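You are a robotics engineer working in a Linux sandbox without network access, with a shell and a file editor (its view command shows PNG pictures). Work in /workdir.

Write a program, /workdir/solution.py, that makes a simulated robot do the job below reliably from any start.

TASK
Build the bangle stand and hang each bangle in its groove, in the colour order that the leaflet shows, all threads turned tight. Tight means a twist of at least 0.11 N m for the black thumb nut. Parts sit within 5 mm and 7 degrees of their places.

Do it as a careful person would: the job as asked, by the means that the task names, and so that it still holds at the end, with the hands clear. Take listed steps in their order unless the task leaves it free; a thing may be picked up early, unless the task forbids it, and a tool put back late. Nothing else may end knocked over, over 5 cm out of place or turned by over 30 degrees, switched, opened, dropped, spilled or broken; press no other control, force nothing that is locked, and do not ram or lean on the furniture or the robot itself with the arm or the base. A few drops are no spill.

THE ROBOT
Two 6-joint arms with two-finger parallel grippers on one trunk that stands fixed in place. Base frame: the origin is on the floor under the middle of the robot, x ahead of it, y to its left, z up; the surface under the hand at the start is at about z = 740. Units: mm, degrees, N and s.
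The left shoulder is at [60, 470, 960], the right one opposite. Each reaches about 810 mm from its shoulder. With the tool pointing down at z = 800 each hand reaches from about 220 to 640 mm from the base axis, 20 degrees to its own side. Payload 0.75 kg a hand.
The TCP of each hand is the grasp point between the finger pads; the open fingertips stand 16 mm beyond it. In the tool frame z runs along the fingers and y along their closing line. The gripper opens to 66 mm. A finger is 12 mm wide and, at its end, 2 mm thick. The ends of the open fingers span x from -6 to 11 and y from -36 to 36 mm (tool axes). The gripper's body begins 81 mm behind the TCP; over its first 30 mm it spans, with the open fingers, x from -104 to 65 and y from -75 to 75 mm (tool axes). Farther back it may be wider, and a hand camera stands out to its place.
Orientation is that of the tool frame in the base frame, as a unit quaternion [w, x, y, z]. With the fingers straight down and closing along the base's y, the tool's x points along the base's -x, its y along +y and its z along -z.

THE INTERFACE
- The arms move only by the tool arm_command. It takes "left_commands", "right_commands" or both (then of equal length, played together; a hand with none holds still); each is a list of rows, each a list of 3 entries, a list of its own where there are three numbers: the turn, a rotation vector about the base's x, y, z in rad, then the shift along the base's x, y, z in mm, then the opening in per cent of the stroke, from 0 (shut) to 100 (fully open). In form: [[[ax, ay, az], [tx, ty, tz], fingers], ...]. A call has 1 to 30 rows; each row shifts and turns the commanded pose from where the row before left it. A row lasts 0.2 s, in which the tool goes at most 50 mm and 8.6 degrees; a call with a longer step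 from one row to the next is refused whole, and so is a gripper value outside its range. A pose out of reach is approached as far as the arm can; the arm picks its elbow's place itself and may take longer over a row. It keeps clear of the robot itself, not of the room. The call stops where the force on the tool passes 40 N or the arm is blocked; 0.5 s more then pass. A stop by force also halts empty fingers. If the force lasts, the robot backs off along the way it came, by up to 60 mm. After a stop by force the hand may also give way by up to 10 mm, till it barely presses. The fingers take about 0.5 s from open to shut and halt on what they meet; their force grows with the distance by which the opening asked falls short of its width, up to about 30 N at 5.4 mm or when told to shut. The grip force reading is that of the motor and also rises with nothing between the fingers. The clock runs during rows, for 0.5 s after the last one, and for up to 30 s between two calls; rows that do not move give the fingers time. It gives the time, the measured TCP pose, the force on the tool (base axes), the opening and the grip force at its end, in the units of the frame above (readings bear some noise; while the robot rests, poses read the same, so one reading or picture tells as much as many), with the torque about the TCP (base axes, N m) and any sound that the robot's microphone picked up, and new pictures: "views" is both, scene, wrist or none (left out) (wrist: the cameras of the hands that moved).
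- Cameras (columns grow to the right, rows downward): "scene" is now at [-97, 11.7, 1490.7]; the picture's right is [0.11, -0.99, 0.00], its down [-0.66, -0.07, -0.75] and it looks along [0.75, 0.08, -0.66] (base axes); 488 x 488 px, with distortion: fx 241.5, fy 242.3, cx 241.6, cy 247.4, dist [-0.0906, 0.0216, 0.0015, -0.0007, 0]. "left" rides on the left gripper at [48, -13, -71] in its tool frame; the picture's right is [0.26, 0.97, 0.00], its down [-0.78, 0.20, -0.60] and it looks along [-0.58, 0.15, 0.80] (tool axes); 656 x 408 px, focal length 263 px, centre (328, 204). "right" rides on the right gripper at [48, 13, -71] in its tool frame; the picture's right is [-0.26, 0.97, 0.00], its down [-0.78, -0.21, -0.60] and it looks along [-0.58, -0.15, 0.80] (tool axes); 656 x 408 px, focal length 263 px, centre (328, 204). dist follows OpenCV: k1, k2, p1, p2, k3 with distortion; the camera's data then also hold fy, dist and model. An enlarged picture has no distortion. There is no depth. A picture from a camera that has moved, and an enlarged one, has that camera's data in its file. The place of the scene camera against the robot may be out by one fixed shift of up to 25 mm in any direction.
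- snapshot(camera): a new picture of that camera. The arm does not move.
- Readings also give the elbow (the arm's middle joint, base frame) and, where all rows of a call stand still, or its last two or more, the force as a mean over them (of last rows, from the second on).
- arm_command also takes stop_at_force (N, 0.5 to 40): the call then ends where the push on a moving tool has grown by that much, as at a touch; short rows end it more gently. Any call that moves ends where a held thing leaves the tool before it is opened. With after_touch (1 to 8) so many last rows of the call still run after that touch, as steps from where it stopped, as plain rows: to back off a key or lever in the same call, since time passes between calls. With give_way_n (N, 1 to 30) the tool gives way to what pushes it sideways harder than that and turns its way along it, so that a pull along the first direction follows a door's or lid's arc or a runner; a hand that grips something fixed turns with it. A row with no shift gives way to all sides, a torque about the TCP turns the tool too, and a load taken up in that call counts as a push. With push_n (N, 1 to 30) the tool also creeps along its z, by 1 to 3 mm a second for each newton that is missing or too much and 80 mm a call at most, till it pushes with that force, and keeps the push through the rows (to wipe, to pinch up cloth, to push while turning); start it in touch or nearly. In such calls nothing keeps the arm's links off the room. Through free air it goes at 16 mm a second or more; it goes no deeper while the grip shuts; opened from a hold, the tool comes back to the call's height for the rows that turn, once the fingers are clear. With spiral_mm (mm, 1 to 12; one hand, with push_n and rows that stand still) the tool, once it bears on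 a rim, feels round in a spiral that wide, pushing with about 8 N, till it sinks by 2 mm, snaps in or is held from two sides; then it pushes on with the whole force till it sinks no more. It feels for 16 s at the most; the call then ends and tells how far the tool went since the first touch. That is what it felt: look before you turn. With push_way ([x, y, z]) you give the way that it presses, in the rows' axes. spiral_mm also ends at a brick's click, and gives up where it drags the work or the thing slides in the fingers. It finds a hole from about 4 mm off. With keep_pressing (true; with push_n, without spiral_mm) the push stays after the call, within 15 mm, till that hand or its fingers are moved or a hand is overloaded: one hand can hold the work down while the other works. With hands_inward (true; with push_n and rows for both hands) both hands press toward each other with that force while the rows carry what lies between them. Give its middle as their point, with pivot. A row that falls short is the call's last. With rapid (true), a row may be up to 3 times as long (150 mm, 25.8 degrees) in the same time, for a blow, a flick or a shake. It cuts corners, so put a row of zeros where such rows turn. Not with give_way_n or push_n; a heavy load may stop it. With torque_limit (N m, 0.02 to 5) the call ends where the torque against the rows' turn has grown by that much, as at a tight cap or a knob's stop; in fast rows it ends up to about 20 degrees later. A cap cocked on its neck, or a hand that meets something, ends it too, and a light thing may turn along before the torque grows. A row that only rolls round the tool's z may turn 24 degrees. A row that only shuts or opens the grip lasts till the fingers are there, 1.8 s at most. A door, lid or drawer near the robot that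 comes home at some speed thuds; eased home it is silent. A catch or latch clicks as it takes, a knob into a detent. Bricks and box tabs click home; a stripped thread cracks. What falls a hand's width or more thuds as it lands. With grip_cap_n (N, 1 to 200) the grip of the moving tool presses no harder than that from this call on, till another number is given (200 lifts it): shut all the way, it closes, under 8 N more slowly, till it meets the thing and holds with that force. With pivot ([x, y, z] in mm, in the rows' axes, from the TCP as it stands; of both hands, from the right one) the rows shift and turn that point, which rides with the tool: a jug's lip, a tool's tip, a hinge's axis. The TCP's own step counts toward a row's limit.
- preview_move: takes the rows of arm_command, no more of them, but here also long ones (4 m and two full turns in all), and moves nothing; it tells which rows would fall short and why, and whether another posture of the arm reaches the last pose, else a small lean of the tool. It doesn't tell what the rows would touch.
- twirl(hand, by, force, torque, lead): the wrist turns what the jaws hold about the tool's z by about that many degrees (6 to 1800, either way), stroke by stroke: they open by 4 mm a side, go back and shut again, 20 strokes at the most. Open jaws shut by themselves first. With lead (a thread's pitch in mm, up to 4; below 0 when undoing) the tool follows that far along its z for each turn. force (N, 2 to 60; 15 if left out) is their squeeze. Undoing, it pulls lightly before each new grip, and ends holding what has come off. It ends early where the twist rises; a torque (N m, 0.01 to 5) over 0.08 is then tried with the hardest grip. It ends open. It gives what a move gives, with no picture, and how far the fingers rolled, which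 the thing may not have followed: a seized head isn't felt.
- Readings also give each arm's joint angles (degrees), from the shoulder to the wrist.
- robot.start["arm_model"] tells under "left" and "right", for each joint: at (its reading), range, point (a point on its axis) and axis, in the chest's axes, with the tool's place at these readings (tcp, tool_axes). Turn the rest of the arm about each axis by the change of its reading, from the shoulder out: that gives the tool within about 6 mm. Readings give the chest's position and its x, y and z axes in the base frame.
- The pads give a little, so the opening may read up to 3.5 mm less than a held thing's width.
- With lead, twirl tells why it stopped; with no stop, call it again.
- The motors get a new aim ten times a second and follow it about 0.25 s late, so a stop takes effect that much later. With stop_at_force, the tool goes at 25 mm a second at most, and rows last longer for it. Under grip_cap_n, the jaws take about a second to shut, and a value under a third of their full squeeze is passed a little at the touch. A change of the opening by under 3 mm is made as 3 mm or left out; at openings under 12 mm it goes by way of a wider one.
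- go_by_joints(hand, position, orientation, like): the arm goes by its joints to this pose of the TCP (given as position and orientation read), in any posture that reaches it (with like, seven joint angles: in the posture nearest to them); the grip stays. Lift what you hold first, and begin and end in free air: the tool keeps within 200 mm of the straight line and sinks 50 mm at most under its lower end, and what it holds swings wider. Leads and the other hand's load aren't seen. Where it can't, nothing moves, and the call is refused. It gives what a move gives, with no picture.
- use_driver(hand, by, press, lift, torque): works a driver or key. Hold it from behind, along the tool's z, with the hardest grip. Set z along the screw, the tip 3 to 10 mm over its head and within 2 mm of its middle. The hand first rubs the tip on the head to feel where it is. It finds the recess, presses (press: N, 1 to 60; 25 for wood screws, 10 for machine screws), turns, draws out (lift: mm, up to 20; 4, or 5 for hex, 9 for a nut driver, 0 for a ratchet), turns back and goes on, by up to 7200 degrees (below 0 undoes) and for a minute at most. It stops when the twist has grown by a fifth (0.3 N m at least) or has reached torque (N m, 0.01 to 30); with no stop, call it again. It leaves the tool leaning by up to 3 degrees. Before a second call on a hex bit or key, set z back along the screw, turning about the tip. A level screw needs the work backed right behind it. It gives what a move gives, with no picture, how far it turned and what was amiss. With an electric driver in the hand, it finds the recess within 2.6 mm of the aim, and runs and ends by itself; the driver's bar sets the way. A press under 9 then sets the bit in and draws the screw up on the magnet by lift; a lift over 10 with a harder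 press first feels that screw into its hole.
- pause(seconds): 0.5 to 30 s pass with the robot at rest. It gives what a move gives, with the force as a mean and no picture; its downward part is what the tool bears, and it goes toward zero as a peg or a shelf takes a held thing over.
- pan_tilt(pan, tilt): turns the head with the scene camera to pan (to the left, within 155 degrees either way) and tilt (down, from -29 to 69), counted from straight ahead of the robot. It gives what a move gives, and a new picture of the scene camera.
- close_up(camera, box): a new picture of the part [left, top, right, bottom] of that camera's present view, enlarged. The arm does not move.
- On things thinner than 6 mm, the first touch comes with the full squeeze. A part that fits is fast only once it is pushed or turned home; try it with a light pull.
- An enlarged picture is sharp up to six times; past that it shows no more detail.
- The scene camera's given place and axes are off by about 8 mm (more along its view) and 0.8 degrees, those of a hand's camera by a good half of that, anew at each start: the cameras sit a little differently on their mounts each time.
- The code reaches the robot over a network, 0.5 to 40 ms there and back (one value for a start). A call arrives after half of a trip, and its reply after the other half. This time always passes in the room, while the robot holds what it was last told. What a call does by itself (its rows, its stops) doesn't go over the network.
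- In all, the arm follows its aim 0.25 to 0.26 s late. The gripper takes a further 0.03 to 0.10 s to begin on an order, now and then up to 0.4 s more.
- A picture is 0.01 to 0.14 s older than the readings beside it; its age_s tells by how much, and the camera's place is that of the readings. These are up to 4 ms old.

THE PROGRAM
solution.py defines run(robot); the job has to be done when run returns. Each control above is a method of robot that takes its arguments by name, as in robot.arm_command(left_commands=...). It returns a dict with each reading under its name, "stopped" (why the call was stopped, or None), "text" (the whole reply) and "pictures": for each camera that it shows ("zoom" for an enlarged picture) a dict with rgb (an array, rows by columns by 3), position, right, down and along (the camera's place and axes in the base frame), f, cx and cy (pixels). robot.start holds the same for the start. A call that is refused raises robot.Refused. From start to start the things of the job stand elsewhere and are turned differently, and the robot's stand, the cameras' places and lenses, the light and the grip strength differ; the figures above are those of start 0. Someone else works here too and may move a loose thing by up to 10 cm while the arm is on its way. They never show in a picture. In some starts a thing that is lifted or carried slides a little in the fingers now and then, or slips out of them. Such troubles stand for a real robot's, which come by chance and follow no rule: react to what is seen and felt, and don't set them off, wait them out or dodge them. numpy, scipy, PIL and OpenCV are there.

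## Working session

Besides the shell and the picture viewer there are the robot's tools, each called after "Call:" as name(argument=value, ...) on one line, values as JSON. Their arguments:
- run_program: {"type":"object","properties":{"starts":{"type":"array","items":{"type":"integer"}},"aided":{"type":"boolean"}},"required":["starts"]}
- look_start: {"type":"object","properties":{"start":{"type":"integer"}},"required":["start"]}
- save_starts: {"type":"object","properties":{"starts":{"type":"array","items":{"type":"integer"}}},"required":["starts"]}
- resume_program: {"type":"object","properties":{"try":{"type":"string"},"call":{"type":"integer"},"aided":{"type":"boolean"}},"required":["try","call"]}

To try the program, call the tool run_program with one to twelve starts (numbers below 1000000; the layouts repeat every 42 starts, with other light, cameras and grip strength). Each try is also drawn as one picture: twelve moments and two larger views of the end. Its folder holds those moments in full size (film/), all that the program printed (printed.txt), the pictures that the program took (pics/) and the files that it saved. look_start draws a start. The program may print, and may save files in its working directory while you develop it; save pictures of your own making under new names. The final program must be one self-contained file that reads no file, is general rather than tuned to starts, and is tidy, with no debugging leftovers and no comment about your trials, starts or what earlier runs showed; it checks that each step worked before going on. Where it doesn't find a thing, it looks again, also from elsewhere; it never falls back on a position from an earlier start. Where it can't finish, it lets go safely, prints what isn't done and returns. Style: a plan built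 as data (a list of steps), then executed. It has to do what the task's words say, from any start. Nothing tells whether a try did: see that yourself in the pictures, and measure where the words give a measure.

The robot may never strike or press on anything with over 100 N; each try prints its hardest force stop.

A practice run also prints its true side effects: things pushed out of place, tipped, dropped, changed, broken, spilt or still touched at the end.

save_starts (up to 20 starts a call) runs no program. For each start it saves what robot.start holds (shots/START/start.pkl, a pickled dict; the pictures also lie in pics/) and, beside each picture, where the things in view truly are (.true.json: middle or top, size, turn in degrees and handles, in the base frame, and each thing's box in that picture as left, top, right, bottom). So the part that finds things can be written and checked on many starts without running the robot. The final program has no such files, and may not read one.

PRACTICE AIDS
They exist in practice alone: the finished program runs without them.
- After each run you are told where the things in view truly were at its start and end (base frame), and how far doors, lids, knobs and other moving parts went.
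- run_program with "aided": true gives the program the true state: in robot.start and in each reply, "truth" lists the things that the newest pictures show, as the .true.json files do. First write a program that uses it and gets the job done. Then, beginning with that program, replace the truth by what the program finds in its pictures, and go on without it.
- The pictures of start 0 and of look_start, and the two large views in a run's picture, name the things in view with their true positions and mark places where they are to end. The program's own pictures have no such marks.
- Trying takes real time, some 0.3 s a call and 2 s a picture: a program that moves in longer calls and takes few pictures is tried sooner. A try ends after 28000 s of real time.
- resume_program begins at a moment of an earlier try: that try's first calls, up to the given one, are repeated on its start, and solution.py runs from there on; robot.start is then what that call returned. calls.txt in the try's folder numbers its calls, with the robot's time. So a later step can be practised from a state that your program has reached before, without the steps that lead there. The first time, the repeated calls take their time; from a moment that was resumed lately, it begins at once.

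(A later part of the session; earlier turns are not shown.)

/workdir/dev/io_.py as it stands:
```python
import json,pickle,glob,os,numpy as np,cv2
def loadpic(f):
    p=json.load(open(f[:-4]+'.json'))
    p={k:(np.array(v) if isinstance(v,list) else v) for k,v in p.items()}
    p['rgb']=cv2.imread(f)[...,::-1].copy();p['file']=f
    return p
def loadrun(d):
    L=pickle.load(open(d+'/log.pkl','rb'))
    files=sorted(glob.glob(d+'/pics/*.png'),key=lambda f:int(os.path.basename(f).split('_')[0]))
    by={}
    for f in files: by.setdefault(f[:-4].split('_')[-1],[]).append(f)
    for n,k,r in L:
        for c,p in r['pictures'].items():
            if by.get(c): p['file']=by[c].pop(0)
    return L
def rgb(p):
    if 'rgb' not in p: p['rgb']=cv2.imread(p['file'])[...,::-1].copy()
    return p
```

```bash
cd /workdir; cat src/60_bench.py
```

```text
# --------------------------------------------------------------- the bench

ON_TABLE = spread([0.02, 0.02, 4], [8, 8, 0.05])
LOOSE = spread([3, 3, 5], [4, 4, 3])
HELD, CARRIED = spread(2.5, 2.5), spread(2.5, [2.5, 2.5, 8])     # on its way, a part may sink in the fingers
PLAY = {"foot": spread([0.02, 0.02, 0.5], [1, 1, 0.05]), "post": spread(1.5, 0.6), "roll": spread(2, 2)}
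OWN_SLACK, WATCHER_SLACK, HEAD_SLACK = spread(0.4, 1.3), spread(0.3, 1.0), spread(0.15, 0.7)
SURE, LIKELY, POSSIBLE = 1.28, 1.15, 0.75      # scores of a find: its likeness and the share of its outline, added
WORK_AREA = np.array([[x, y, TABLE] for x in (200, 850) for y in (-560, 560)])


def square(centre, half, height=0.0):
    return centre + np.array(list(product((-half, half), (-half, half), (0, height))))


def is_darker(colour):
    light = colour.min(-1)
    return light < 0.6 * np.percentile(light, 80)


def brightening(grey):
    rise = np.log((np.roll(grey, -2, 1) + 10) / (np.roll(grey, 2, 1) + 10))
    return rise * (np.roll(grey, -3, 1) > 0.6 * np.percentile(grey, 80))


def dark_line(grey):
    return 1 - grey / np.maximum(np.minimum(np.roll(grey, 2, 1), np.roll(grey, -2, 1)), 30)


class Part:
    """A part of the job. pose is None while it is lost, and seen is where it last was; place is where it is mounted."""

    def __init__(self, name, seen):
        self.name, self.kind, self.shape = name, KINDS[name], KINDS[name].shape
        self.pose, self.seen, self.place = None, seen, None

    def lose(self, seen):
        self.pose, self.seen, self.place = None, seen, None


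class Bench:
    """The robot, and what it knows of the things on the table."""

    def __init__(self, robot):
        self.head, self.arms = Head(robot), []
        self.arms += [Arm(robot, hand, self.arms) for hand in SIDE]
        self.foot = Part("foot", WORK_AREA.mean(0))
        self.parts, self.fixtures, self.edge, self.watchers = [self.foot], [], None, set()

    def other(self, arm):
        return next(other for other in self.arms if other is not arm)

    def arm_near(self, point):
        return min(self.arms, key=lambda arm: norm(arm.shoulder - point))

    def mounted(self, name):
        return next((part for part in self.parts if part.place == name), None)

    def target(self, name):
        return self.mounted(PLACES[name].parent).pose @ PLACES[name].offset

    def things(self, *without):
        without += tuple(arm.load for arm in self.arms)
        return self.fixtures + [(part.shape, part.pose) for part in self.parts
                                if part.pose is not None and part not in without]

    def ground(self, point):
        """The height of what there is to lie on at a point."""
        for shape, pose in self.things():
            if shape in (TRAY, FOOT) and (np.abs(put(inv(pose), point)[:2]) < shape.corners[2, :2]).all():
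                return pose[2, 3]
        return TABLE

    # Getting about

    def space(self, arm, *without):
        return Space(self.things(*without) + self.other(arm).bodies())

    def has_way(self, arm, pose):
        end = arm.joints_for(pose)
        return arm.allows(end) and route(Space(self.things()), arm, end, 20.0) is not None

    def travel(self, arm, pose, margin=20.0):
        """Go to a pose by a clear way. If the other arm is in that way, it is parked first."""
        arm.goal, end, other = pose, arm.joints_for(pose), self.other(arm)
        if not arm.allows(end):
            raise Trouble(f"the {arm.hand} arm cannot reach {pose[:3, 3].round()}")
        roomy = min(Space(other.bodies()).gap(*body, False) for body in moving_bodies(arm, end)) > 35
        path = route(self.space(arm), arm, end, margin) if roomy or pose is PARK[arm.hand] else None
        if path is None and pose is not PARK[arm.hand]:
            self.park(other)
            path = route(self.space(arm), arm, end, margin)
        if path is None:
            raise Trouble(f"the {arm.hand} arm has no clear way to {pose[:3, 3].round()}")
        self.watchers.discard(arm)
        arm.follow(path).go()

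    def viewpoint(self, arm, target, options):
        """The first pose that is open to an arm, of those from which its camera sees a target below its fingers."""
        space = self.space(arm)
        for azimuth, elevation, distance in options:
            pose = tool_pose([0, 0, 0], azimuth + 180, 74 - elevation)
            eye = target + distance * (np.cos(rad(elevation)) * heading(azimuth) + np.sin(rad(elevation)) * EZ)
            pose[:3, 3] = eye - put(pose, arm.mount[:3, 3])
            q = arm.joints_for(pose)
            if arm.allows(q, 6) and min(space.gap(*body) for body in moving_bodies(arm, q)) > 30:
                return pose
        raise Trouble(f"the {arm.hand} camera has nowhere to look from")

    def watch(self, arm):
        """Set an idle arm's camera where it sees the stand from the side, under the other hand."""
        if arm in self.watchers:
            return
        side, along = -SIDE[arm.hand], yaw_of(self.foot.pose[:3, 0])

        def cost(option):
            azimuth, elevation, distance = option
            blocked = max(0, 28 - abs(wrap(2 * (azimuth - along))) / 2)
            return abs(side * azimuth - 105) / 20 + blocked / 5 + abs(elevation - 30) / 8 + abs(distance - 420) / 60

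        options = sorted(product(side * np.arange(75, 146, 10), (30, 38, 46), (350, 390, 420, 460)), key=cost)
        arm.opening = FULL_OPENING
        self.travel(arm, self.viewpoint(arm, put(self.foot.pose, [16, 0, 80]), options))
        self.locate_foot()
        arm.sight(FOOT, self.foot.pose, self.things(self.foot) + self.other(arm).bodies())
        self.watchers.add(arm)

    def park(self, *arms):
        for arm in arms:
            if apart(arm.pose, PARK[arm.hand])[0] > 40:
                self.travel(arm, PARK[arm.hand])

    # Looking

    def look(self, camera, points, margin=25.0, slack=EXACT):
        view = camera.look(points, margin)
        view.slack = slack
        for arm in self.arms:
            for shape, pose in arm.bodies() if arm is not camera else []:
                view.cover(shape, pose, 1.5)
        return view

    def views(self, arm, points, margin):
        """Views from a working arm's own camera, the head and the other arm, if that is watching."""
        cameras = [(arm, OWN_SLACK), (self.head, HEAD_SLACK)]
        cameras += [(watcher, WATCHER_SLACK) for watcher in self.watchers if watcher is not arm]
        return [self.look(camera, points, margin, slack) for camera, slack in cameras]

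    def search_foot(self, doubt):
        """A fit of the foot from scratch, with its holes and its slot where the picture is dark."""
        middle = shift(500 if self.edge is None else self.edge[0, 3] + 270, 0, FOOT_TOP - 6)
        score, rough = find_rectangle(self.look(self.head, WORK_AREA, 0), is_wood, FOOT_HALF + 2, 200, 24,
                                      middle, (220, 300), 4.0, range(0, 180, 4))
        view, others = self.look(self.head, put(rough, FOOT.corners), 30), self.things(self.foot)
        pose = Guess(FOOT, shift(z=6) @ rough, doubt).fit([view], others, (24, 12, 6)).pose
        marks = [[x, 0, 0] for x in HOLE_X.values()] + [[SLOT_X, y, 0] for y in (-24, 0, 24)]
        pose = min((pose, pose @ turned(z=180)), key=lambda p: sample(view.image, view.project(put(p, marks))).mean())
        guess = Guess(FOOT, pose, doubt).fit([view], others, (8, 4, 3, 3))
        if score < 0.3 or guess.share < 0.55:
            raise Trouble("the foot is not in sight")
        return guess

    def locate_foot(self, expected=None):
        """Look whether the foot is where it should be, else search for it. What is mounted on it goes along."""
        expected = self.foot.pose if expected is None else expected
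        view, others = self.look(self.head, put(expected, FOOT.corners), 20), self.things(self.foot)
        if view.shows(view.project(put(expected, FOOT.points))).mean() < 0.3:
            return
        nudges = [expected @ level([x, y, 0], yaw) @ inv(expected)
                  for yaw, x, y in product((0, -7, 7), (0, -14, 14), (0, -14, 14))]
        guess = best_fit((Guess(FOOT, expected, ON_TABLE, nudge=nudge).fit([view], others, (reach, 5, 2))
                          for nudge in nudges for reach in (6, 14)), 0.88)
        if guess.share < 0.7:
            with suppress(Trouble):
                guess = best_fit([guess, self.search_foot(ON_TABLE)], 1)
        if guess.share < 0.55:
            raise Trouble("the foot is not in sight")
        yaw = yaw_of(guess.pose[:3, 0])
        yaw += 180 * (heading(yaw) @ expected[:3, 0] < -0.7)     # its two ends look much alike
        motion = level(np.r_[guess.pose[:2, 3], FOOT_TOP], yaw) @ inv(self.foot.pose)
        if not near(motion @ self.foot.pose, self.foot.pose, 0.8, 0.4):
            for part in self.parts:
                if part.place:
                    part.pose = motion @ part.pose

    def identify(self, part, view, spot, reach, starts=()):
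        """The score and the pose of the best fit of a part in a view, lying within reach of a spot."""
        others, kind, shape, guesses = self.things(part), part.kind, part.shape, []

        def best_with(poses):
            fits = (Guess(shape, pose, LOOSE).fit([view], others, (8, 4, 2)) for pose in poses)
            guesses.extend(guess for guess in fits if guess.count > 12 and self.vacant(part, guess.pose))
            if not guesses:
                return 0.0, None
            poses, counts = [guess.pose for guess in guesses], np.array([guess.count for guess in guesses])
            scores = likeness(view, shape, poses, others) + [guess.share for guess in guesses]
            best = (scores + 0.3 * counts / counts.max() + [hollowness(view, shape, pose) for pose in poses]).argmax()
            return scores[best], poses[best]

        centre = np.r_[spot[:2], self.ground(spot)]
        starts = list(starts) + [pose for _, pose in search(view, shape, kind.rests, centre, reach, others)]
        score, pose = best_with(starts + [pose @ kind.flip for pose in starts if kind.flip is not None])
        if pose is None or shape.radius > 20:
            return score, pose
        # A small part's outline is much the same however it lies, so each way is tried where it shows.
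        rests = [(shift(*-put(rest, shape.middle)) @ rest, put(rest, shape.middle)[2], yaws) for rest, yaws in kind.rests]
        return best_with(level(view.onto(put(pose, shape.middle), centre[2] + height), yaw) @ rest
                         for rest, height, yaws in rests for yaw in yaws)

    def vacant(self, part, pose):
        """Whether a loose part at this pose would have its middle clear of all other things."""
        middle = put(pose, [part.shape.middle])
        return bool(part.place) or all(shape.gap(put(inv(place), middle)) > 1 for shape, place in self.things(part))

    def find(self, part, camera, centre, reach):
        """Search a square of the table for a part, with a closer look at whatever may be it."""
        centre, best, spots = np.r_[centre[:2], (TABLE + TRAY_FLOOR) / 2], (LIKELY, None), []
        view = self.look(camera, square(centre, reach, 30), 10)
        for _, rough in search(view, part.shape, part.kind.rests, centre, reach, self.things(part), 6):
            spot = put(rough, part.shape.middle)
            raised_spot = view.onto(spot, spot[2] + FOOT_TOP - centre[2])
            if self.ground(raised_spot) == FOOT_TOP:
                rough, spot = shift(*raised_spot - spot) @ rough, raised_spot
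            if best[0] < SURE and self.vacant(part, rough) and all(norm(spot - seen) > 12 for seen in spots):
                close = self.look(camera, put(rough, part.shape.corners), 25)
                best = max(best, self.identify(part, close, spot, 20), key=first)
                spots.append(spot)
        part.pose = best[1]
        return part.pose is not None

    def find_from_above(self, part, centre):
        arm, target = self.arm_near(centre), np.r_[centre[:2], TABLE]
        azimuths = yaw_of(arm.shoulder - centre) + np.array([0, -30, 30])
        with suppress(Trouble):
            self.travel(arm, self.viewpoint(arm, target, product(azimuths, (75, 65, 55, 45), (330, 400))))
            if self.find(part, arm, centre, 140):
                return True
        self.park(arm)
        return False

    def seek(self, part):
        """Find a lost part, with the head and with the hands' cameras: near where it was, then all over."""
        self.park(*self.arms)
        self.locate_foot()
        tiles = [np.array([self.edge[0, 3] + x, y, TABLE]) for x in (130, 380) for y in (-390, -130, 130, 390)]
        tiles.sort(key=lambda tile: norm(tile - part.seen))
        for spots in ([part.seen], tiles):
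            if (any(self.find(part, self.head, spot, 150) for spot in spots)
                    or any(self.find_from_above(part, spot) for spot in spots[:4])):
                return

    def sight_part(self, arm, part):
        """Where an arm's own camera sees a part that it is about to take."""
        middle = put(part.pose, part.shape.middle)
        view = self.look(arm, put(part.pose, part.shape.corners), 18)
        starts = [shift(*view.pose[:3, :2] @ offset) @ part.pose for offset in product((0, -3.5, 3.5), repeat=2)]
        guess = best_fit((Guess(part.shape, start, LOOSE).fit([view], self.things(part), (10, 6, 3, 2))
                          for start in starts), 0.75)
        if guess.share > 0.5 and (part.kind.flip is None or part.place):
            return guess.pose
        score, pose = self.identify(part, view, middle, 25, [guess.pose])
        if pose is None or score < POSSIBLE and guess.share < 0.5:
            part.lose(middle)
            raise Trouble(f"the {part.name} is no longer where it was")
        return likest(part.kind, pose, part.pose)

    def measure(self, arm, part, pose, name, doubt):
        """Fit a part near a place, together with what carries that place, in all cameras at once.

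        Returns its guess, and the motion that takes true places to those of the arm's own camera.
        """
        support, middle = self.mounted(PLACES[name].parent), put(pose, part.shape.middle)
        entry = put(self.target(name), part.shape.corners[part.shape.corners[:, 2].argmin()] * EZ)
        views, outcomes = self.views(arm, np.vstack([put(pose, part.shape.corners), square(entry, 16, 20)]), 14), {}

        def fit(nudge):
            guess = Guess(part.shape, pose, doubt, middle, shift(*nudge))
            base = Guess(support.shape, support.pose, PLAY[support.name.split()[-1]])
            reaches = (8, 8, 4, 2) if nudge.any() else (16, 16, 8, 4, 2)
            outcomes[guess] = base, match([guess, base], views, self.things(part, support), reaches)[0]
            return guess

        sunk = [-depth * EZ for depth in np.arange(0, 1.5 * np.sqrt(doubt[5, 5]), 10)]
        aside = [arm.pose[:3, :3] @ [x, 0, z] for x, z in product((0, -3.5, 3.5), repeat=2) if x or z]
        guess = best_fit(chain([best_fit(map(fit, sunk), 0.85)], map(fit, aside)), 0.55)
        base, drift = outcomes[guess]
        if base.share > 0.3:
            support.pose = base.pose
        return guess, drift

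    def measure_load(self, arm, name, doubt):
        guess, _ = self.measure(arm, arm.load, arm.pose @ arm.held, name, doubt)
        if guess.share < 0.4:
            view = self.look(arm, put(guess.start, guess.shape.corners), 25)
            wide = Guess(guess.shape, guess.start, spread(10, 6), arm.pose[:3, 3]).fit([view], (), (30, 20, 10, 5, 3))
            again, _ = self.measure(arm, arm.load, wide.pose, name, doubt)
            guess = again if again.share > 1.15 * guess.share else guess
        if guess.share < 0.25:
            raise Trouble(f"the {arm.load.name} is not seen in the {arm.hand} hand")
        arm.held = inv(arm.pose) @ guess.pose

    def misfit(self, name):
        """How far the part in a place is from it, in mm and degrees."""
        part, target = self.mounted(name), self.target(name)
        return apart(likest(part.kind, part.pose, target), target)

    def glimpse(self, arm, part):
        """Whether a part shows near where it should be, when looked at from close by."""
        middle = put(part.pose, part.shape.middle)
        azimuths = yaw_of(arm.shoulder - middle) + np.array([0, -35, 35, -70, 70])
        self.travel(arm, self.viewpoint(arm, middle, product(azimuths, (55, 40, 70), (200, 260, 330))))
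        view = self.look(arm, put(part.pose, part.shape.corners), 30)
        guesses = [Guess(part.shape, part.pose @ shift(y=y), spread(5, 5)).fit([view], self.things(part), (14, 8, 4, 2))
                   for y in part.shape.radius * np.array([0, -0.3, 0.3, -0.6, 0.6])]
        best = max(guesses, key=lambda guess: guess.count)
        part.pose = best.pose if best.share > 0.4 else part.pose
        return best.share > 0.4

    def inspect(self, arm, name):
        """Measure the part in a place anew. Returns the motion from true places to those of the arm's camera."""
        part = self.mounted(name)
        guess, drift = self.measure(arm, part, part.pose, name, spread(3, 3))
        if guess.share < 0.3 and not self.glimpse(arm, part):
            part.lose(part.pose[:3, 3])
            raise Trouble(f"the {part.name} is not in its place")
        if guess.share < 0.3:
            return IDENTITY
        part.pose = likest(part.kind, guess.pose, self.target(name))
        return drift
```

```bash
cd /workdir; sed -n 1,300p src/70_skills.py
```

```text
# ------------------------------------------------------------ getting ready

def clear_view(bench):
    for arm in bench.arms:
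        arm.follow(paced(arm, [arm.q, arm.joints_for(PARK[arm.hand])])).go()


def level_head(bench):
    """Find the foot, and correct the head's height and tilt so that the foot lies level on the table."""
    seen = bench.search_foot(spread([1, 1, 4], 20)).pose
    upright = turn_about(bench.head.pose[:3, 3], np.cross(seen[:3, 2], EZ))
    correction = shift(z=FOOT_TOP - (upright @ seen)[2, 3]) @ upright
    bench.head.pose, seen = correction @ bench.head.pose, correction @ seen
    bench.foot.pose, bench.foot.place = level(seen[:3, 3], yaw_of(seen[:3, 0])), "foot"


def find_tray(bench, overview, side):
    """A tray's pose, from its dark floor and then its wooden rim."""
    _, rough = find_rectangle(overview, is_darker, TRAY_HALF, 200, 25, shift(470, 300 * side, TRAY_FLOOR),
                              (150, 110), 4.0, range(-24, 25, 6))
    view = bench.look(bench.head, square(rough[:3, 3], 150, 60), 20)
    _, pose = find_rectangle(view, is_wood, TRAY_HALF, 6, 6, level(rough[:3, 3]), 60, 2.0, range(-24, 25, 2))
    score, pose = find_rectangle(view, is_wood, TRAY_HALF, 5, 5, pose, 6, 1.5, np.arange(-1.5, 2, 0.5))
    if score < 0.1:
        raise Trouble("a tray is not in sight")
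    # Rolls may hide the left tray's near rim, and its post holder hides the far one.
    options = [pose @ shift(x=x) for x in range(-40, 41, 2)]
    return options[likeness(view, FULL_HOLDER, options).argmax()] if side > 0 else pose


def find_leaflet(overview, tray):
    """The leaflet stands behind a tray: its lower edge is a dark line, and its print is busy."""
    _, pose = find_line(overview, shift(tray[0, 3] + 240, tray[1, 3] + 40, TABLE), (110, 150), range(-12, 26), dark_line)
    colour, valid = overview.plan(pose @ turned(y=-75) @ shift(x=140), (110, 400), 4.0)
    busy = (np.abs(np.diff(colour.mean(-1), axis=1)).clip(0, 8) * valid[:, 1:]).mean(1)
    return pose @ shift(y=4 * np.convolve(busy, np.ones(100), "same").argmax() - 400)


def fill_slots(bench, parts, slots):
    """Tell which of these parts stands in which slot of a holder."""
    view = bench.look(bench.head, np.vstack([put(slot, part.shape.corners) for slot in slots for part in parts]), 15)
    scores = np.array([likeness(view, part.shape, slots, bench.things()) for part in parts])
    for row, column in zip(*linear_sum_assignment(-scores)):
        parts[row].pose = slots[column]
    for part in parts:
        guess = Guess(part.shape, part.pose, spread(2, [2, 2, 1])).fit([view], bench.things(part), (6, 3, 2))
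        part.pose = guess.pose if guess.share > 0.2 else None


def survey(bench):
    overview = bench.look(bench.head, WORK_AREA, 0)
    left, right = (find_tray(bench, overview, side) for side in (1, -1))
    _, bench.edge = find_line(overview, shift((left + right)[0, 3] / 2 - 220, 0, TABLE), (80, 300), range(-4, 5), brightening)
    bench.fixtures = [(TRAY, left), (POST_HOLDER, left), (TRAY, right), (RACK, right), (SIGN_HOLDER, right),
                      (LEAFLET, find_leaflet(overview, right))]
    trays = {"post": left, "roll": left, "bangle": right, "nut": right, "sign": right}
    bench.parts = [bench.foot] + [Part(place.part, trays[place.part.split()[-1]][:3, 3]) for place in PLACES.values()]
    for family, slots in (("post", POST_SLOTS), ("bangle", RACK_SLOTS), ("sign", SIGN_SLOTS)):
        fill_slots(bench, [part for part in bench.parts if part.name.endswith(family)],
                   [trays[family] @ slot for slot in slots])
    for part in bench.parts:
        if part.pose is None:
            bench.find(part, bench.head, part.seen, 230)


def calibration_poses(bench, arm):
    """Poses in which a hand's camera sees the foot, with the joints as different as may be."""
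    space, toward = bench.space(arm), yaw_of(bench.foot.pose[:3, 3] - arm.shoulder)
    for swing, tilt, height in ((0, 0, 1010), (-65, 12, 960), (-50, -22, 930), (0, 30, 900),
                                (55, -20, 960), (70, 20, 990), (20, -10, 900), (-25, 35, 1000),
                                (30, 35, 950), (-35, 25, 880), (10, 20, 1060)):
        pose = tool_pose([0, 0, height], toward + swing, tilt)
        eye, sight = put(pose, arm.mount[:3, 3]), pose[:3, :3] @ unit([-0.33, 0, 1])
        pose[:2, 3] = (bench.foot.pose[:3, 3] - eye - sight * (FOOT_TOP - eye[2]) / sight[2])[:2]
        for nearer in range(0, 200, 10):
            option = shift(*-nearer * heading(toward)) @ pose
            q = arm.joints_for(option)
            if arm.allows(q, 8) and min(space.gap(*body) for body in moving_bodies(arm, q)) >= ROOMY:
                yield option
                break


def calibrate(bench, hand):
    """Learn where an arm and its camera truly are, from views of its fingers and of the foot."""
    arm = next(arm for arm in bench.arms if arm.hand == hand)
    for number, pose in enumerate(islice(calibration_poses(bench, arm), 7)):
        bench.travel(arm, pose, 40.0)
        if number == 0:
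            arm.sight_fingers()
        bench.locate_foot()
        arm.sight(FOOT, bench.foot.pose, bench.things(bench.foot))
    bench.park(arm)
    if sum(q is not None for q, *_ in arm.sights) < 4:
        raise Trouble(f"the {hand} camera does not see the foot")


def reach_in(arm, tool, grasp, force=FULL_GRIP):
    """Close in on a grasp from the standoff, and shut the jaws on it."""
    for back, step in ((13, 15), (0, 5)):
        pose = tool @ shift(z=-back)
        arm.line(pose, step).go().settle(pose, within=1.3, turn_within=1.5, tries=3)
        if apart(arm.pose, pose)[0] > 7:
            let_go(arm, grasp.opening)
            raise Trouble(f"something is in the way of the {arm.hand} hand")
    width = arm.grip(force)
    if not -min(2.5, 0.7 * grasp.width) < width - grasp.width < (3 if grasp.lean is IDENTITY else 7):
        let_go(arm, grasp.opening)
        raise Trouble(f"the {arm.hand} hand closed to {width:.0f} mm instead of {grasp.width:.0f}")


def let_go(arm, opening, back=STANDOFF):
    """Take all strain off, open the jaws and draw back."""
    arm.load = None
    arm.relax().jaws(opening).go(free=False)
    poses = [arm.pose @ shift(z=-share * back) for share in (1, 0.7, 0.4)]
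    arm.line(next((pose for pose in poses if arm.allows(arm.joints_for(pose))), arm.pose), 10).go()


def slide_foot(bench, arm, grasp, path):
    """Pull the foot along a path. It trails the soft arm, so each pull is reckoned from where it has got to."""
    bench.park(bench.other(arm))
    arm.opening = grasp.opening
    bench.travel(arm, bench.foot.pose @ grasp.pose @ shift(z=-STANDOFF))
    planned = bench.foot.pose
    bench.locate_foot()
    guess = Guess(FOOT, bench.foot.pose, spread(1, 3)).fit([arm.look()], bench.things(bench.foot))
    if guess.share < 0.4 or apart(planned, guess.pose)[0] > 8:
        raise Trouble("the foot is no longer where it was")
    reach_in(arm, guess.pose @ grasp.pose, grasp)
    hold, lead = inv(bench.foot.pose) @ arm.pose, bench.foot.pose
    for goal in path[1:-1:2] + 5 * path[-1:]:
        before, lead, grip = lead, goal @ inv(bench.foot.pose) @ lead, inv(arm.pose) @ bench.foot.pose
        count = int(max(np.divide(apart(before, lead), (10, 5)))) + 1
        joints = [arm.joints_for(blend(before, lead, (i + 1) / count) @ hold) for i in range(count)]
        if not all(arm.allows(q) for q in joints) or not near(lead, goal, 50, 25):
            break
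        trailing = arm.follow(joints).go(free=False).pose @ grip
        bench.locate_foot(level(np.r_[trailing[:2, 3], FOOT_TOP], yaw_of(trailing[:3, 0])))
        if near(bench.foot.pose, path[-1], 4, 2):
            break
    let_go(arm, grasp.opening)


def bring_foot(bench):
    """Slide and turn the foot to where both arms can work over it."""
    for part in bench.parts:
        if part.pose is None:
            bench.seek(part)
    for done in range(6):
        bench.locate_foot()
        floor = FootMap(bench)
        for arm, grasp, region, goal in floor.strokes(0.7 * done ** 2):
            tool = bench.foot.pose @ grasp.pose
            if tightness(Space(bench.things(bench.foot)), arm, [tool, tool @ shift(z=-STANDOFF)], grasp.opening) < np.inf:
                slide_foot(bench, arm, grasp, floor.path(region, goal))
                break
        else:
            return


# ---------------------------------------------------------------- assembly

def lift_for(part, pose):
    """How far a part is lifted straight up. For a bangle that hangs, or lies flat, a little is enough."""
    return part.kind.lift if part.kind.gates or not part.place and abs(pose[2, 1]) < 0.5 else 8


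def pick_visit(bench, arm, part, pose):
    way = lift_for(part, pose) * EZ
    return Visit(Space(bench.things(part)), arm, pose, way, part.kind.symmetries, part.kind.grasps, taking=True)


def place_visit(bench, arm, part, name, grasps):
    end, start = put(target := bench.target(name), way_in(name))
    return Visit(Space(bench.things(part)), arm, frame(target[:3, :3], end), start - end,
                 part.kind.symmetries, grasps, tilt=0 if part.kind.gates else 30)


def direct_choice(bench, part, pose, name):
    """The best way to take a part at a pose and bring it to a place without letting go."""
    return min((choose(pick_visit(bench, arm, part, pose), place_visit(bench, arm, part, name, part.kind.grasps))
                for arm in bench.arms), key=first)


def stepping_stones(bench, name):
    """Free places of the same sort, where a post or a roll can be taken anew by either hand."""
    return [other for other, place in PLACES.items()
            if other != name and other.endswith(name.split()[-1]) and other.endswith(("post", "roll"))
            and bench.mounted(place.parent) and not bench.mounted(other)]


def best_move(bench, part, name):
    """The cost of bringing a part to its place, and the grasp and the place to begin with."""
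    choice = direct_choice(bench, part, part.pose, name)
    moves = [(choice.cost, part, choice, name)]
    for stone in stepping_stones(bench, name) if choice.cost > 8 else ():
        choice = direct_choice(bench, part, part.pose, stone)
        if choice.arm:
            onward = direct_choice(bench, part, bench.target(stone) @ shift(z=part.kind.stop), name)
            moves.append((choice.cost + onward.cost + 2, part, choice, stone))
    return min(moves, key=first)


def free_rests(bench, part):
    """Poses in which a part can be put down with room around it, those nearest to the stand first."""
    space, trays = Space(bench.things(part)), [pose[1, 3] for shape, pose in bench.fixtures if shape is TRAY]
    spots = [np.array([bench.edge[0, 3] + x, y, 0])
             for x in range(70, 330, 40) for y in np.arange(min(trays) - 170, max(trays) + 100, 40)]
    spots = [spot + bench.ground(spot) * EZ for spot in spots if bench.ground(spot) < FOOT_TOP and spot[1] > WALL_Y + 90]
    spots.sort(key=lambda spot: norm((spot - bench.foot.pose[:3, 3])[:2] * [2, 1]))
    for (rest, yaws), spot in product(part.kind.rests, spots):
        size = np.ptp(put(rest, part.shape.corners), axis=0)
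        steady = size[2] < 5.5 * size[:2].min()
        for yaw in range(0, int(yaws[-1]) + 1, 45) if steady else ():
            pose = level(spot, yaw) @ shift(*-put(rest, part.shape.middle)[:2]) @ rest
            corners = put(pose, part.shape.corners)
            if (corners[:, 0].min() > bench.edge[0, 3] + 15 and space.gap(part.shape, shift(z=14) @ pose) > 13
                    and all(bench.ground(corner) == spot[2] for corner in corners[::5])):
                yield pose


def take(bench, part, choice):
    """Pick a part up. Returns False, with the part untouched, if from close by it lies otherwise than it seemed."""
    arm, grasp = choice.arm, choice.grasp
    bench.watch(bench.other(arm))
    planned = part.pose @ choice.symmetries[0]
    part.pose, arm.opening = planned, grasp.opening
    bench.travel(arm, planned @ grasp.pose @ grasp.lean @ shift(z=-STANDOFF))
    part.pose = seen = bench.sight_part(arm, part)
    if not near(seen, planned, 14, 20):
        return False
    tool, lift = seen @ grasp.pose @ grasp.lean, lift_for(part, seen)
    try:
        reach_in(arm, tool, grasp, FULL_GRIP if grasp.lean is IDENTITY else 8)
    except Trouble:
        if not part.place:
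            part.lose(seen[:3, 3])
        raise
    arm.load, arm.held, arm.grasp = part, inv(grasp.pose), grasp
    if apart(arm.line(shift(z=lift) @ tool, 10).go(free=False).pose, shift(z=lift) @ tool)[0] > 11:
        arm.line(tool, 10).go(free=False)
        let_go(arm, grasp.opening)
        raise Trouble(f"the {part.name} does not come free")
    part.place = None
    if arm.squeeze != FULL_GRIP:
        arm.grip()
    return True


def put_down(bench, arm, *poses):
    """Set the held part down: at a given pose, or wherever there is room, or else where it came from."""
    part, grasp = arm.load, arm.grasp._replace(pose=inv(arm.held))
    for pose in chain(poses, free_rests(bench, part), [part.pose]):
        choice = choose(Visit(Space(bench.things()), arm, shift(z=1) @ pose, 30 * EZ, part.kind.symmetries, [grasp]),
                        effort=60)
        if choice.arm and bench.has_way(arm, shift(z=30) @ (tool := pose @ choice.symmetries[0] @ grasp.pose)):
            bench.travel(arm, shift(z=30) @ tool)
            arm.line(shift(z=6) @ tool, 8).go().settle(shift(z=6) @ tool, within=2, turn_within=2, tries=2)
            arm.push(tool, -2 * EZ, tool[:3, 3])
            part.pose = pose
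            return let_go(arm, grasp.opening)
    raise Trouble(f"there is no room to put the {part.name} down")


def detour(bench, parts, name):
    """Put a part down in a pose from which it can go to its place; failing that, in another way than it lies."""
    best, tried = (np.inf,), 0
    for part in parts:
        picks = [pick for arm in bench.arms if choose(pick := pick_visit(bench, arm, part, part.pose)).arm]
        goals = [place_visit(bench, arm, part, goal, part.kind.grasps)
                 for goal in [name] + stepping_stones(bench, name) for arm in bench.arms]
        for pose in free_rests(bench, part) if picks else ():
            rests = [Visit(pick.space, pick.arm, shift(z=1) @ pose, 30 * EZ, pick.symmetries, pick.grasps) for pick in picks]
            choice = min((choose(pick, rest, effort=100) for pick, rest in zip(picks, rests)), key=first)
            if choice.cost < best[0]:
                again = {arm: pick_visit(bench, arm, part, pose) for arm in bench.arms}
                onward = min(choose(again[goal.arm], goal, effort=150).cost for goal in goals)
                changed = apart(likest(part.kind, pose, part.pose), part.pose)[1] > 40
                cost = choice.cost + min(onward, 50 if changed else 100)
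                if cost < best[0] and bench.has_way(choice.arm, shift(z=30) @ pose @ choice.symmetries[1] @ choice.grasp.pose):
                    best = cost, part, choice, pose
            tried += best[0] < 50 and bool(choice.arm)
            if best[0] < 9 or tried > 15:
                break
    if best[0] == np.inf:
        raise Trouble(f"the {parts[0].name} cannot be taken where it lies")
    _, part, choice, pose = best
    if take(bench, part, choice):
        put_down(bench, choice.arm, pose)


def fetch(bench, name):
    """Have a part for a place in a hand, and return that arm."""
    for _ in range(8):
        holder = next((arm for arm in bench.arms if arm.load), None)
        if holder:
            return holder
        finished = list(takewhile(name.__ne__, PLACES))
```

```bash
cd /workdir; sed -n 301,560p src/70_skills.py; cat src/80_plan.py
```

```text
        parts = [part for part in bench.parts if part.name == PLACES[name].part and part.place not in finished]
        for part in parts:
            if part.pose is None:
                bench.seek(part)
        parts = [part for part in parts if part.place == name] or [part for part in parts if part.pose is not None]
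        if not parts:
            raise Trouble(f"the {PLACES[name].part} is nowhere to be seen")
        _, part, choice, goal = min((best_move(bench, part, name) for part in parts), key=first)
        if not choice.arm:
            detour(bench, parts, name)
        elif take(bench, part, choice) and goal != name:
            seat(bench, choice.arm, goal)
    raise Trouble(f"there is no way to bring the {PLACES[name].part} to its place")


class Fitting:
    """A held part on its way into a place. Points are given in the place's frame, for the part's origin."""

    def __init__(self, bench, arm, name):
        self.bench, self.arm, self.name, self.kind = bench, arm, name, arm.load.kind
        self.end, self.start = way_in(name)
        self.symmetry = inv(likest(self.kind, arm.pose @ arm.held, bench.target(name))) @ arm.pose @ arm.held

    def tool(self, point):
        return self.bench.target(self.name) @ shift(*point) @ self.symmetry @ inv(self.arm.held)

    def where(self):
        return put(inv(self.bench.target(self.name)), (self.arm.pose @ self.arm.held)[:3, 3])

    def measure(self, doubt=HELD):
        self.bench.measure_load(self.arm, self.name, doubt)

    def settle(self, point, **options):
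        tip = point + EZ * self.kind.shape.corners[:, 2].min() * bool(self.kind.gates)
        return self.arm.settle(self.tool(point), put(self.bench.target(self.name), tip), **options)

    def under_way(self):
        """Whether the part is between the start of its way and the end, or on its roll."""
        way, here = self.start - self.end, self.where() - self.end
        along = here @ unit(way)
        upright = apart(self.symmetry, inv(self.bench.target(self.name)) @ self.arm.pose @ self.arm.held)[1] < 10
        return upright and -25 < along < norm(way) - 10 and norm(here - along * unit(way)) < 15

    def approach(self):
        """Bring the part to the start of its way in, and see how it sits in the hand there."""
        self.bench.locate_foot()
        if self.under_way():
            return self.measure()
        for _ in range(3):
            grasp = self.arm.grasp._replace(pose=inv(self.arm.held))
            choice = choose(place_visit(self.bench, self.arm, self.arm.load, self.name, [grasp]))
            if not choice.arm:
                put_down(self.bench, self.arm)
                raise Trouble("the part cannot be brought to its place as it is held")
            self.symmetry = choice.symmetries[0]
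            planned = self.tool(self.start)
            self.bench.travel(self.arm, planned)
            self.bench.watch(self.bench.other(self.arm))
            self.bench.locate_foot()
            self.measure(CARRIED)
            if near(self.tool(self.start), planned, 12, 7):
                return

    def enter(self, gate):
        """Line the part up just over a gate and ease it in; if it lands on the rim, try a little to the side."""
        for offset in [0 * EX] * 2 + [0.9 * heading(yaw) for yaw in (0, 180, 90, 270)]:
            self.arm.line(self.tool((gate + 4) * EZ), 6).go()
            self.settle((gate + 3) * EZ, within=1.2, weights=(1, 1, 0.6), tries=3)
            self.measure()
            self.settle(offset + (gate + 1.5) * EZ, within=0.5, turn_within=1.0, weights=(1, 1, 0.35))
            self.settle(offset + (gate - 5) * EZ, within=0.6, turn_within=1.5, weights=(1, 1, 0.4), tries=4, free=False)
            if self.where()[2] < gate - 3:
                return
        trouble = Trouble(f"the {self.arm.load.name} does not go in")
        if self.kind.flip is not None and gate == self.kind.gates[0]:     # it may be held the wrong way up
            self.arm.line(self.tool(self.start), 6).go()
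            put_down(self.bench, self.arm)
        raise trouble

    def insert(self):
        for gate in self.kind.gates:
            if self.where()[2] > gate - 4:
                self.enter(gate)
        for force, rock, enough in ((4, 0 * EX, 2), (9, 1.5 * EX, 2.5), (9, -1.5 * EX, 3),
                                    (12, 1.5 * EY, 3.5), (12, -1.5 * EY, 4)):
            tip = self.bench.target(self.name)[:3, 3]
            self.arm.line(self.tool(self.end), 4).go(free=False)
            self.arm.push(turn_about(tip, rad(rock)) @ self.tool(self.end), -force * EZ, tip)
            self.measure()
            if self.where()[2] < self.end[2] + enough:
                return
            if self.where()[2] > self.kind.gates[-1] - 2:
                break
        if self.where()[2] > self.kind.gates[-1] - 5:     # deeper in, it is let go to settle by its weight
            raise Trouble(f"the {self.arm.load.name} does not go home")

    def thread(self):
        """Pass a bangle over its roll, clear of it, and lower it into the groove."""
        if not self.under_way():
            self.arm.line(self.tool(self.start), 10).go()
            self.settle(self.start, within=2.0, turn_within=2.5, tries=3)
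        self.arm.line(self.tool(self.end), 10).go()
        self.measure()
        self.settle(self.end - 3 * EZ, within=1.5, turn_within=1.5, tries=3)
        self.settle(5.5 * EZ, within=1.2, turn_within=1.5, tries=3, free=False)


def mount(bench, name):
    if PLACES[name].part != "nut" or not bench.mounted(name):
        seat(bench, fetch(bench, name), name)


def seat(bench, arm, name):
    """Put the held part in a place, let go, and see that it sits there."""
    part, fitting = arm.load, Fitting(bench, arm, name)
    fitting.approach()
    fitting.insert() if part.kind.gates else fitting.thread()
    part.pose, part.place = bench.target(name) @ shift(z=part.kind.stop), name
    let_go(arm, arm.grasp.opening)
    bench.inspect(arm, name)
    if part.kind.stop:
        if not on_stud(bench, name):
            raise Trouble(f"the {name} has not stayed on its stud")
        return
    distance, angle = bench.misfit(name)
    if distance > 4.2 or angle > 5.5:
        raise Trouble(f"the {name} sits {distance:.1f} mm and {angle:.1f} degrees from its place")


def on_stud(bench, name):
    """Whether a nut is on its stud. There the thread has caught it, so that it cannot be lifted off."""
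    nut = bench.mounted(name)
    if norm(put(inv(bench.target(name)), nut.pose[:3, 3])[:2]) > 9:
        nut.place = None
    return nut.place == name


NUT_OPENING, NUT_DEPTH = 35, 3.5
TIGHT = 0.12     # N m, a little over what a nut needs


def turning_range(bench, nut):
    """The arm, the slant and the range of yaws with which a nut is best turned."""
    space, options = Space(bench.things(nut)), [(np.inf,)]
    for tilt, arm in product(sorted(range(-24, 25, 6), key=abs), bench.arms):
        if (tilt / 9) ** 2 > min(options, key=first)[0]:
            break
        yaws = yaw_of(nut.pose[:3, 3] - arm.shoulder) + np.arange(150, -151, -15)
        tools = np.array([[pinch(nut.pose[:3, 3], yaw, tilt, NUT_DEPTH) @ shift(z=z) for z in (6, -24)] for yaw in yaws])
        costs = reach_cost(arm, tools[:, 0, :3, 3] - (HAND + 6) * tools[:, 0, :3, 2])
        costs = np.array([cost if cost == np.inf else cost + tightness(space, arm, pair @ shift(z=-3), NUT_OPENING)
                          for cost, pair in zip(costs, tools)])
        runs, count = ndimage.label(costs < np.inf)
        for run in range(1, count + 1):
            if (runs == run).sum() > 3:
                span = np.ptp(yaws[runs == run])
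                options.append((400 / span + (tilt / 9) ** 2 + 0.3 * costs[runs == run].mean(), arm, tilt, yaws[runs == run]))
    if len(options) == 1:
        raise Trouble("no arm can turn the nut")
    _, arm, tilt, yaws = min(options, key=first)
    return arm, tilt, np.linspace(yaws[0], yaws[-1], int(np.ptp(yaws) / 19) + 2)


def stroke(arm, tools, **options):
    """Turn a nut through tool poses, and come back with open jaws.

    Returns the share of the way that was made, which is 0 if the nut was missed, and whether its twist ended it.
    """
    if apart(arm.pose, tools[0])[0] > 8:
        arm.line(tools[0], 6).go()
    arm.settle(tools[0], within=1.5, turn_within=2.0, tries=3)
    joints, resisted = [arm.joints_for(tool) for tool in tools], False
    if not all(arm.allows(q) for q in joints):
        raise Trouble("the nut is out of reach")
    try:
        arm.jaws(0).follow(joints[1:], rapid=True).go(free=False, rapid=True, **options)
    except Stopped as stop:
        resisted = "torque" in str(stop)
    made, held = norm(joints - arm.q, axis=1).argmin(), arm.width > 15
    arm.relax().jaws(NUT_OPENING).follow(joints[:max(made, 1)][::-1], rapid=True).go(rapid=True)
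    return held * made / (len(joints) - 1), held and resisted


def tighten(bench, name):
    """Run a nut down in strokes till it resists, turn on till the fingers slip on it, and try its twist again."""
    mount(bench, name)
    nut = bench.mounted(name)
    arm, tilt, yaws = turning_range(bench, nut)
    bench.watch(bench.other(arm))
    arm.opening = NUT_OPENING
    bench.travel(arm, pinch(nut.pose[:3, 3], yaws[0], tilt, NUT_DEPTH) @ shift(z=-24))
    turns, forced, tight = np.inf, False, False
    for _ in range(int(THREAD * 360 / np.ptp(yaws)) + 8):
        if turns > 2:
            bench.locate_foot()
            drift, turns = bench.inspect(arm, name), 0.0
            left = put(inv(bench.target(name)), nut.pose[:3, 3])[2]
            if tight and left < 1:
                return let_go(arm, NUT_OPENING, 30)
            if tight or not on_stud(bench, name):
                break
            # The post wobbles in its hole, so the hand aims at the middle of that play.
            seat = put(drift, np.r_[put(bench.foot.pose, on_foot(name)[:3, 3])[:2], bench.target(name)[2, 3]])
        heights = np.clip(left - turns - (yaws[0] - yaws) / 360, 0, STUD)
        tools = [pinch(seat + height * EZ, yaw, tilt, NUT_DEPTH) for height, yaw in zip(heights, yaws)]
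        share, resisted = stroke(arm, tools, torque_limit=TIGHT)
        tight, forced = forced and resisted and share * np.ptp(yaws) < 65, resisted
        if forced and not tight:
            stroke(arm, tools[:3])
        turns += np.inf if tight or not share and not resisted else share * np.ptp(yaws) / 360
    let_go(arm, NUT_OPENING, 30)
    raise Trouble(f"the {name} does not run down tight")


def review(bench):
    """Look over the bangles once more, and hang anew any that has left its groove."""
    for name, place in PLACES.items():
        if not KINDS[place.part].gates:
            if bench.mounted(name):
                for arm in bench.arms:
                    bench.watch(arm)
                bench.inspect(bench.arm_near(bench.target(name)[:3, 3]), name)
            if not bench.mounted(name) or max(np.divide(bench.misfit(name), (4.5, 6.5))) > 1:
                mount(bench, name)


def rest_hands(bench):
    for arm in bench.arms:
        if arm.load:
            put_down(bench, arm)
    bench.park(*bench.arms)


def recover(bench):
    """After trouble: note what has been dropped, take empty hands away from what they are at, and find the foot."""
    for arm in bench.arms:
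        arm.cancel()
        arm.failures.append(arm.goal)
        if arm.load and not arm.holds():
            arm.load.lose((arm.pose @ arm.held)[:3, 3])
            arm.load = None
        if not arm.load and bench.fixtures and bench.space(arm).gap(*arm.bodies()[0]) < 8:
            let_go(arm, max(arm.opening, arm.width + 12))
    if bench.fixtures:
        try:
            bench.locate_foot()
        except Trouble:
            bench.park(*bench.arms)
            bench.locate_foot()


# ---------------------------------------------------------------- the plan

# needs names the place that has to be filled before a step can begin. Without a vital step, nothing more can be done.
Step = namedtuple("Step", "title action arguments needs vital", defaults=((), None, False))
ATTEMPTS = 6


def steps_for(name):
    yield Step(f"put the {name} in its place", mount, (name,), PLACES[name].parent)
    if PLACES[name].part == "nut":
        yield Step(f"turn the {name} tight", tighten, (name,), name)


PLAN = [
    Step("take the hands out of the view", clear_view, vital=True),
    Step("find the foot", level_head, vital=True),
    Step("find the parts", survey, vital=True),
    *[Step(f"calibrate the {hand} arm", calibrate, (hand,), vital=True) for hand in SIDE],
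    Step("set the foot where both arms reach it", bring_foot),
    *[step for name in PLACES for step in steps_for(name)],
    Step("check the stand", review),
]
HANDS_AWAY = Step("take the hands away", rest_hands)


def carry_out(bench, step, refused):
    """Try a step till it has worked. Returns whether it has."""
    for attempt in range(ATTEMPTS):
        try:
            if attempt or step is HANDS_AWAY:
                recover(bench)
            for arm in bench.arms if not attempt else ():
                arm.failures.clear()
            step.action(bench, *step.arguments)
            return True
        except (Trouble, refused) as trouble:
            print(f"Trying to {step.title}: {trouble}")
    return False


def run(robot):
    bench, undone, able = Bench(robot), [], True
    for step in PLAN:
        if not able or step.needs and not bench.mounted(step.needs):
            undone.append(step)
        elif not carry_out(bench, step, robot.Refused):
            undone.append(step)
            able = not step.vital and carry_out(bench, HANDS_AWAY, robot.Refused)
    if not carry_out(bench, HANDS_AWAY, robot.Refused):
        undone.append(HANDS_AWAY)
    print("Not done: " + "; ".join(step.title for step in undone) if undone else "The stand is built and the bangles hang.")
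```

```bash
cd /workdir; cat dev/rp.py | head -80; cat dev/t_plan2.py; ls runs | tail -60 | tr '\n' ' '; sed -n 1,12p runs/042_start258/log.txt | cut -c1-400
```

```text
"dev: replay of the matches of a real run"
import sys,pickle;sys.path.insert(0,'/workdir/dev')
import lib
from lib import *
from io_ import *
class Run:
    def __init__(s,name):
        s.dir='/workdir/runs/'+name;s.L=loadrun(s.dir);s.M=pickle.load(open(s.dir+'/matches.pkl','rb'))
        s.base=min([v[0] for m in s.M for v in m[3]] or [0]);s.base=0 if s.base<len(s.L) and s.base<10 else s.find_base()
    def find_base(s):
        import re
        return int(re.search(r'\(call (\d+)',open(s.dir+('/log.txt' if int(s.dir.split('runs/')[1][:3])>36 else '/printed.txt')).read()).group(1))
    def pic(s,call):
        return rgb(dict(next(iter(s.L[call-s.base][2]['pictures'].values()))))
    def cam(s,call): return s.L[call-s.base][1]['camera']
    def view(s,v):
        call,(meta,white),pose,slack,blind=v;V=View(s.pic(call),pose,white);V.slack=slack;V.call=call;V.cam=s.cam(call)
        h,w=V.blind[::4,::4].shape;V.blind=cv2.resize(np.unpackbits(blind)[:h*w].reshape(h,w),tuple(V.size),interpolation=cv2.INTER_NEAREST);return V
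    def shape(s,n): return FOOT if n=='FOOT_FACE' else KINDS[n].shape if n in KINDS else getattr(lib,n)
    def get(s,i):
        step,who,G,V,O,reaches,d=s.M[i]
        return [Guess(s.shape(g[0]),g[1],g[2],g[3]) for g in G],[s.view(v) for v in V],[(s.shape(n),p) for n,p in O],reaches
    def where(s,name=None,who=None,call=None,cam=None):
        return [i for i,m in enumerate(s.M) if (name is None or m[2][0][0].endswith(name)) and (who is None or m[1] in who.split()) and (call is None or call in [v[0] for v in m[3]]) and (cam is None or s.cam(m[3][0][0]) in cam)]
    def truth(s,call,name):
        for n,k,r in s.L[call-s.base::-1]:
            t=r.get('truth');t=t.get('things',t) if isinstance(t,dict) else t
            f=[x for x in t or [] if name in x['name']]
            if f: return f
    def mark(s,i):
        from rec import Rec
        class R: start={};Refused=Exception
        rb=Rec(R());return rb.load(s.dir.split('runs/')[1]+f'/mark_{i}.pkl')
def show(G,V,O,D=None,H=408):
    return np.hstack([cv2.resize(draw(v,[(g.shape,m@g.pose) for g in G],others=[(s,m@p) for s,p in O]),None,fx=H/v.size[1],fy=H/v.size[1],interpolation=cv2.INTER_AREA) for v,m in zip(V,D or [IDENTITY]*len(V))])
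def found(G,v,O,reach,D=IDENTITY,sc=1,only=None):
    im=cv2.resize(np.clip(v.image,0,255).astype(np.uint8)[...,::-1],None,fx=sc,fy=sc,interpolation=cv2.INTER_CUBIC)
    for n,p,k,f,nn,o in traces(G,v,D,O,reach):
        if only is not None and n!=only: continue
        for a,b,kk in zip(v.project(put(D@G[n].pose,p)),f,k):
            a,b=(tuple(np.round(((x+.5)*sc-.5)*8).astype(int)) for x in (a,b));c=[(0,0,255),(255,0,0),(0,255,0)][kk];cv2.line(im,a,b,c,1,cv2.LINE_AA,3);cv2.circle(im,b,10,c,-1,cv2.LINE_AA,3)
    return im
"planning only: where the foot ends, and what each step costs"
import os;os.environ['OMP_NUM_THREADS']=os.environ['OPENBLAS_NUM_THREADS']='1'
from mock import *
import sys
def setup(seed):
    m=Mock(seed,0,False);b=Bench(m)
    for a in b.arms: a.error=m.hands[a.hand].err.copy()*np.r_[np.full(6,.4),1,1,.4,np.full(16,.4)];a.error[6]=[-12,0,12,22][(seed//2+int(os.environ.get('V',0)))%4];a.q=a.end=a.joints_for(PARK[a.hand]);a.reading=links(a.hand,a.q)[-1]
    D=shift(b.arms[1].error[6]);b.foot.pose,b.foot.place=D@m.foot.pose,'foot';b.fixtures=[(s,D@p) for s,p in m.fix];b.edge=D@shift(m.edge,0,TABLE)
    for o in m.bodies[1:]: p=Part(o.name,o.pose[:3,3]);p.pose=D@o.pose;b.parts.append(p)
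    n=0
    for done in range(6):
        fl=FootMap(b)
        for arm,grasp,region,goal in fl.strokes(.7*done**2):
            tool=b.foot.pose@grasp.pose
            if tightness(Space(b.things(b.foot)),arm,[tool,tool@shift(z=-STANDOFF)],grasp.opening)<np.inf:
                b.foot.pose=fl.path(region,goal)[-1];n+=1;break
        else: break
    return m,b,n
def costs(b,stop=None):
    out={}
    for name,pl in PLACES.items():
        if name==stop: return out
        parts=[p for p in b.parts if p.name==pl.part and not p.place]
        c,part,ch,goal=min((best_move(b,p,name) for p in parts),key=first)
        if not ch.arm: c=100+min(choose(place_visit(b,a,part,name,part.kind.grasps)).cost for a in b.arms)
        out[name]=c;part.pose,part.place=b.target(name),name
    return out
if __name__=='__main__':
    for seed in map(int,sys.argv[1:]):
        m,b,n=setup(seed);c=costs(b);F=b.foot.pose
        print(seed,f'edge {m.edge:.0f} foot {F[:2,3].round()} {yaw_of(F[:3,0]):.0f} n{n}',{k:round(float(v)) if v<np.inf else 'X' for k,v in c.items() if v>7},flush=True)
019_start0 020_start0 021_start0 022_start0 023_start0 024_start0 024_start1 024_start2 024_start4 025_start0 026_start42 026_start43 026_start44 026_start45 027_start0 028_start46 028_start48 028_start51 028_start84 029_start126 029_start88 029_start90 029_start93 030_start130 030_start134 030_start135 030_start168 031_start135 032_start134 033_start134 034_start134 035_start134 036_start134 037_start200 037_start201 037_start202 037_start203 037_start204 037_start205 037_start206 037_start207 038_start0 039_start0 040_start0 041_start218 041_start223 041_start228 041_start231 041_start232 041_start233 041_start234 041_start251 042_start253 042_start255 042_start257 042_start258 042_start262 042_start263 042_start267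 042_start279 == 0 take the hands out of the view (call 0, sim 0, real 0, cpu 1)
== 1 find the foot (call 2, sim 4, real 5, cpu 1)
== 2 find the parts (call 4, sim 4, real 9, cpu 1)
    12   identify long roll [557.5, 285.0, 760.0] 1.73
    12 find long roll [587.5, 280.0, 748.0] ([553.7, 280.7, 764.4], [0.0, -0.0, 1.0])
    14   identify long roll [490.0, 207.5, 760.0] 1.73
    14 find long roll [587.5, 280.0, 748.0] ([483.0, 205.3, 764.1], [0.0, -0.0, 1.0])
    16   identify short roll [637.5, 240.0, 760.0] 1.65
    16 find short roll [587.5, 280.0, 748.0] ([631.9, 238.5, 764.1], [0.0, 0.0, 1.0])
    18   identify nut [739.0, -316.0, 754.8] 1.74
    18 find nut [600.0, -304.0, 748.0] ([744.9, -318.2, 749.0], [-0.0, -0.0, 1.0])
    20   identify nut [487.0, -427.0, 754.8] 1.36
```

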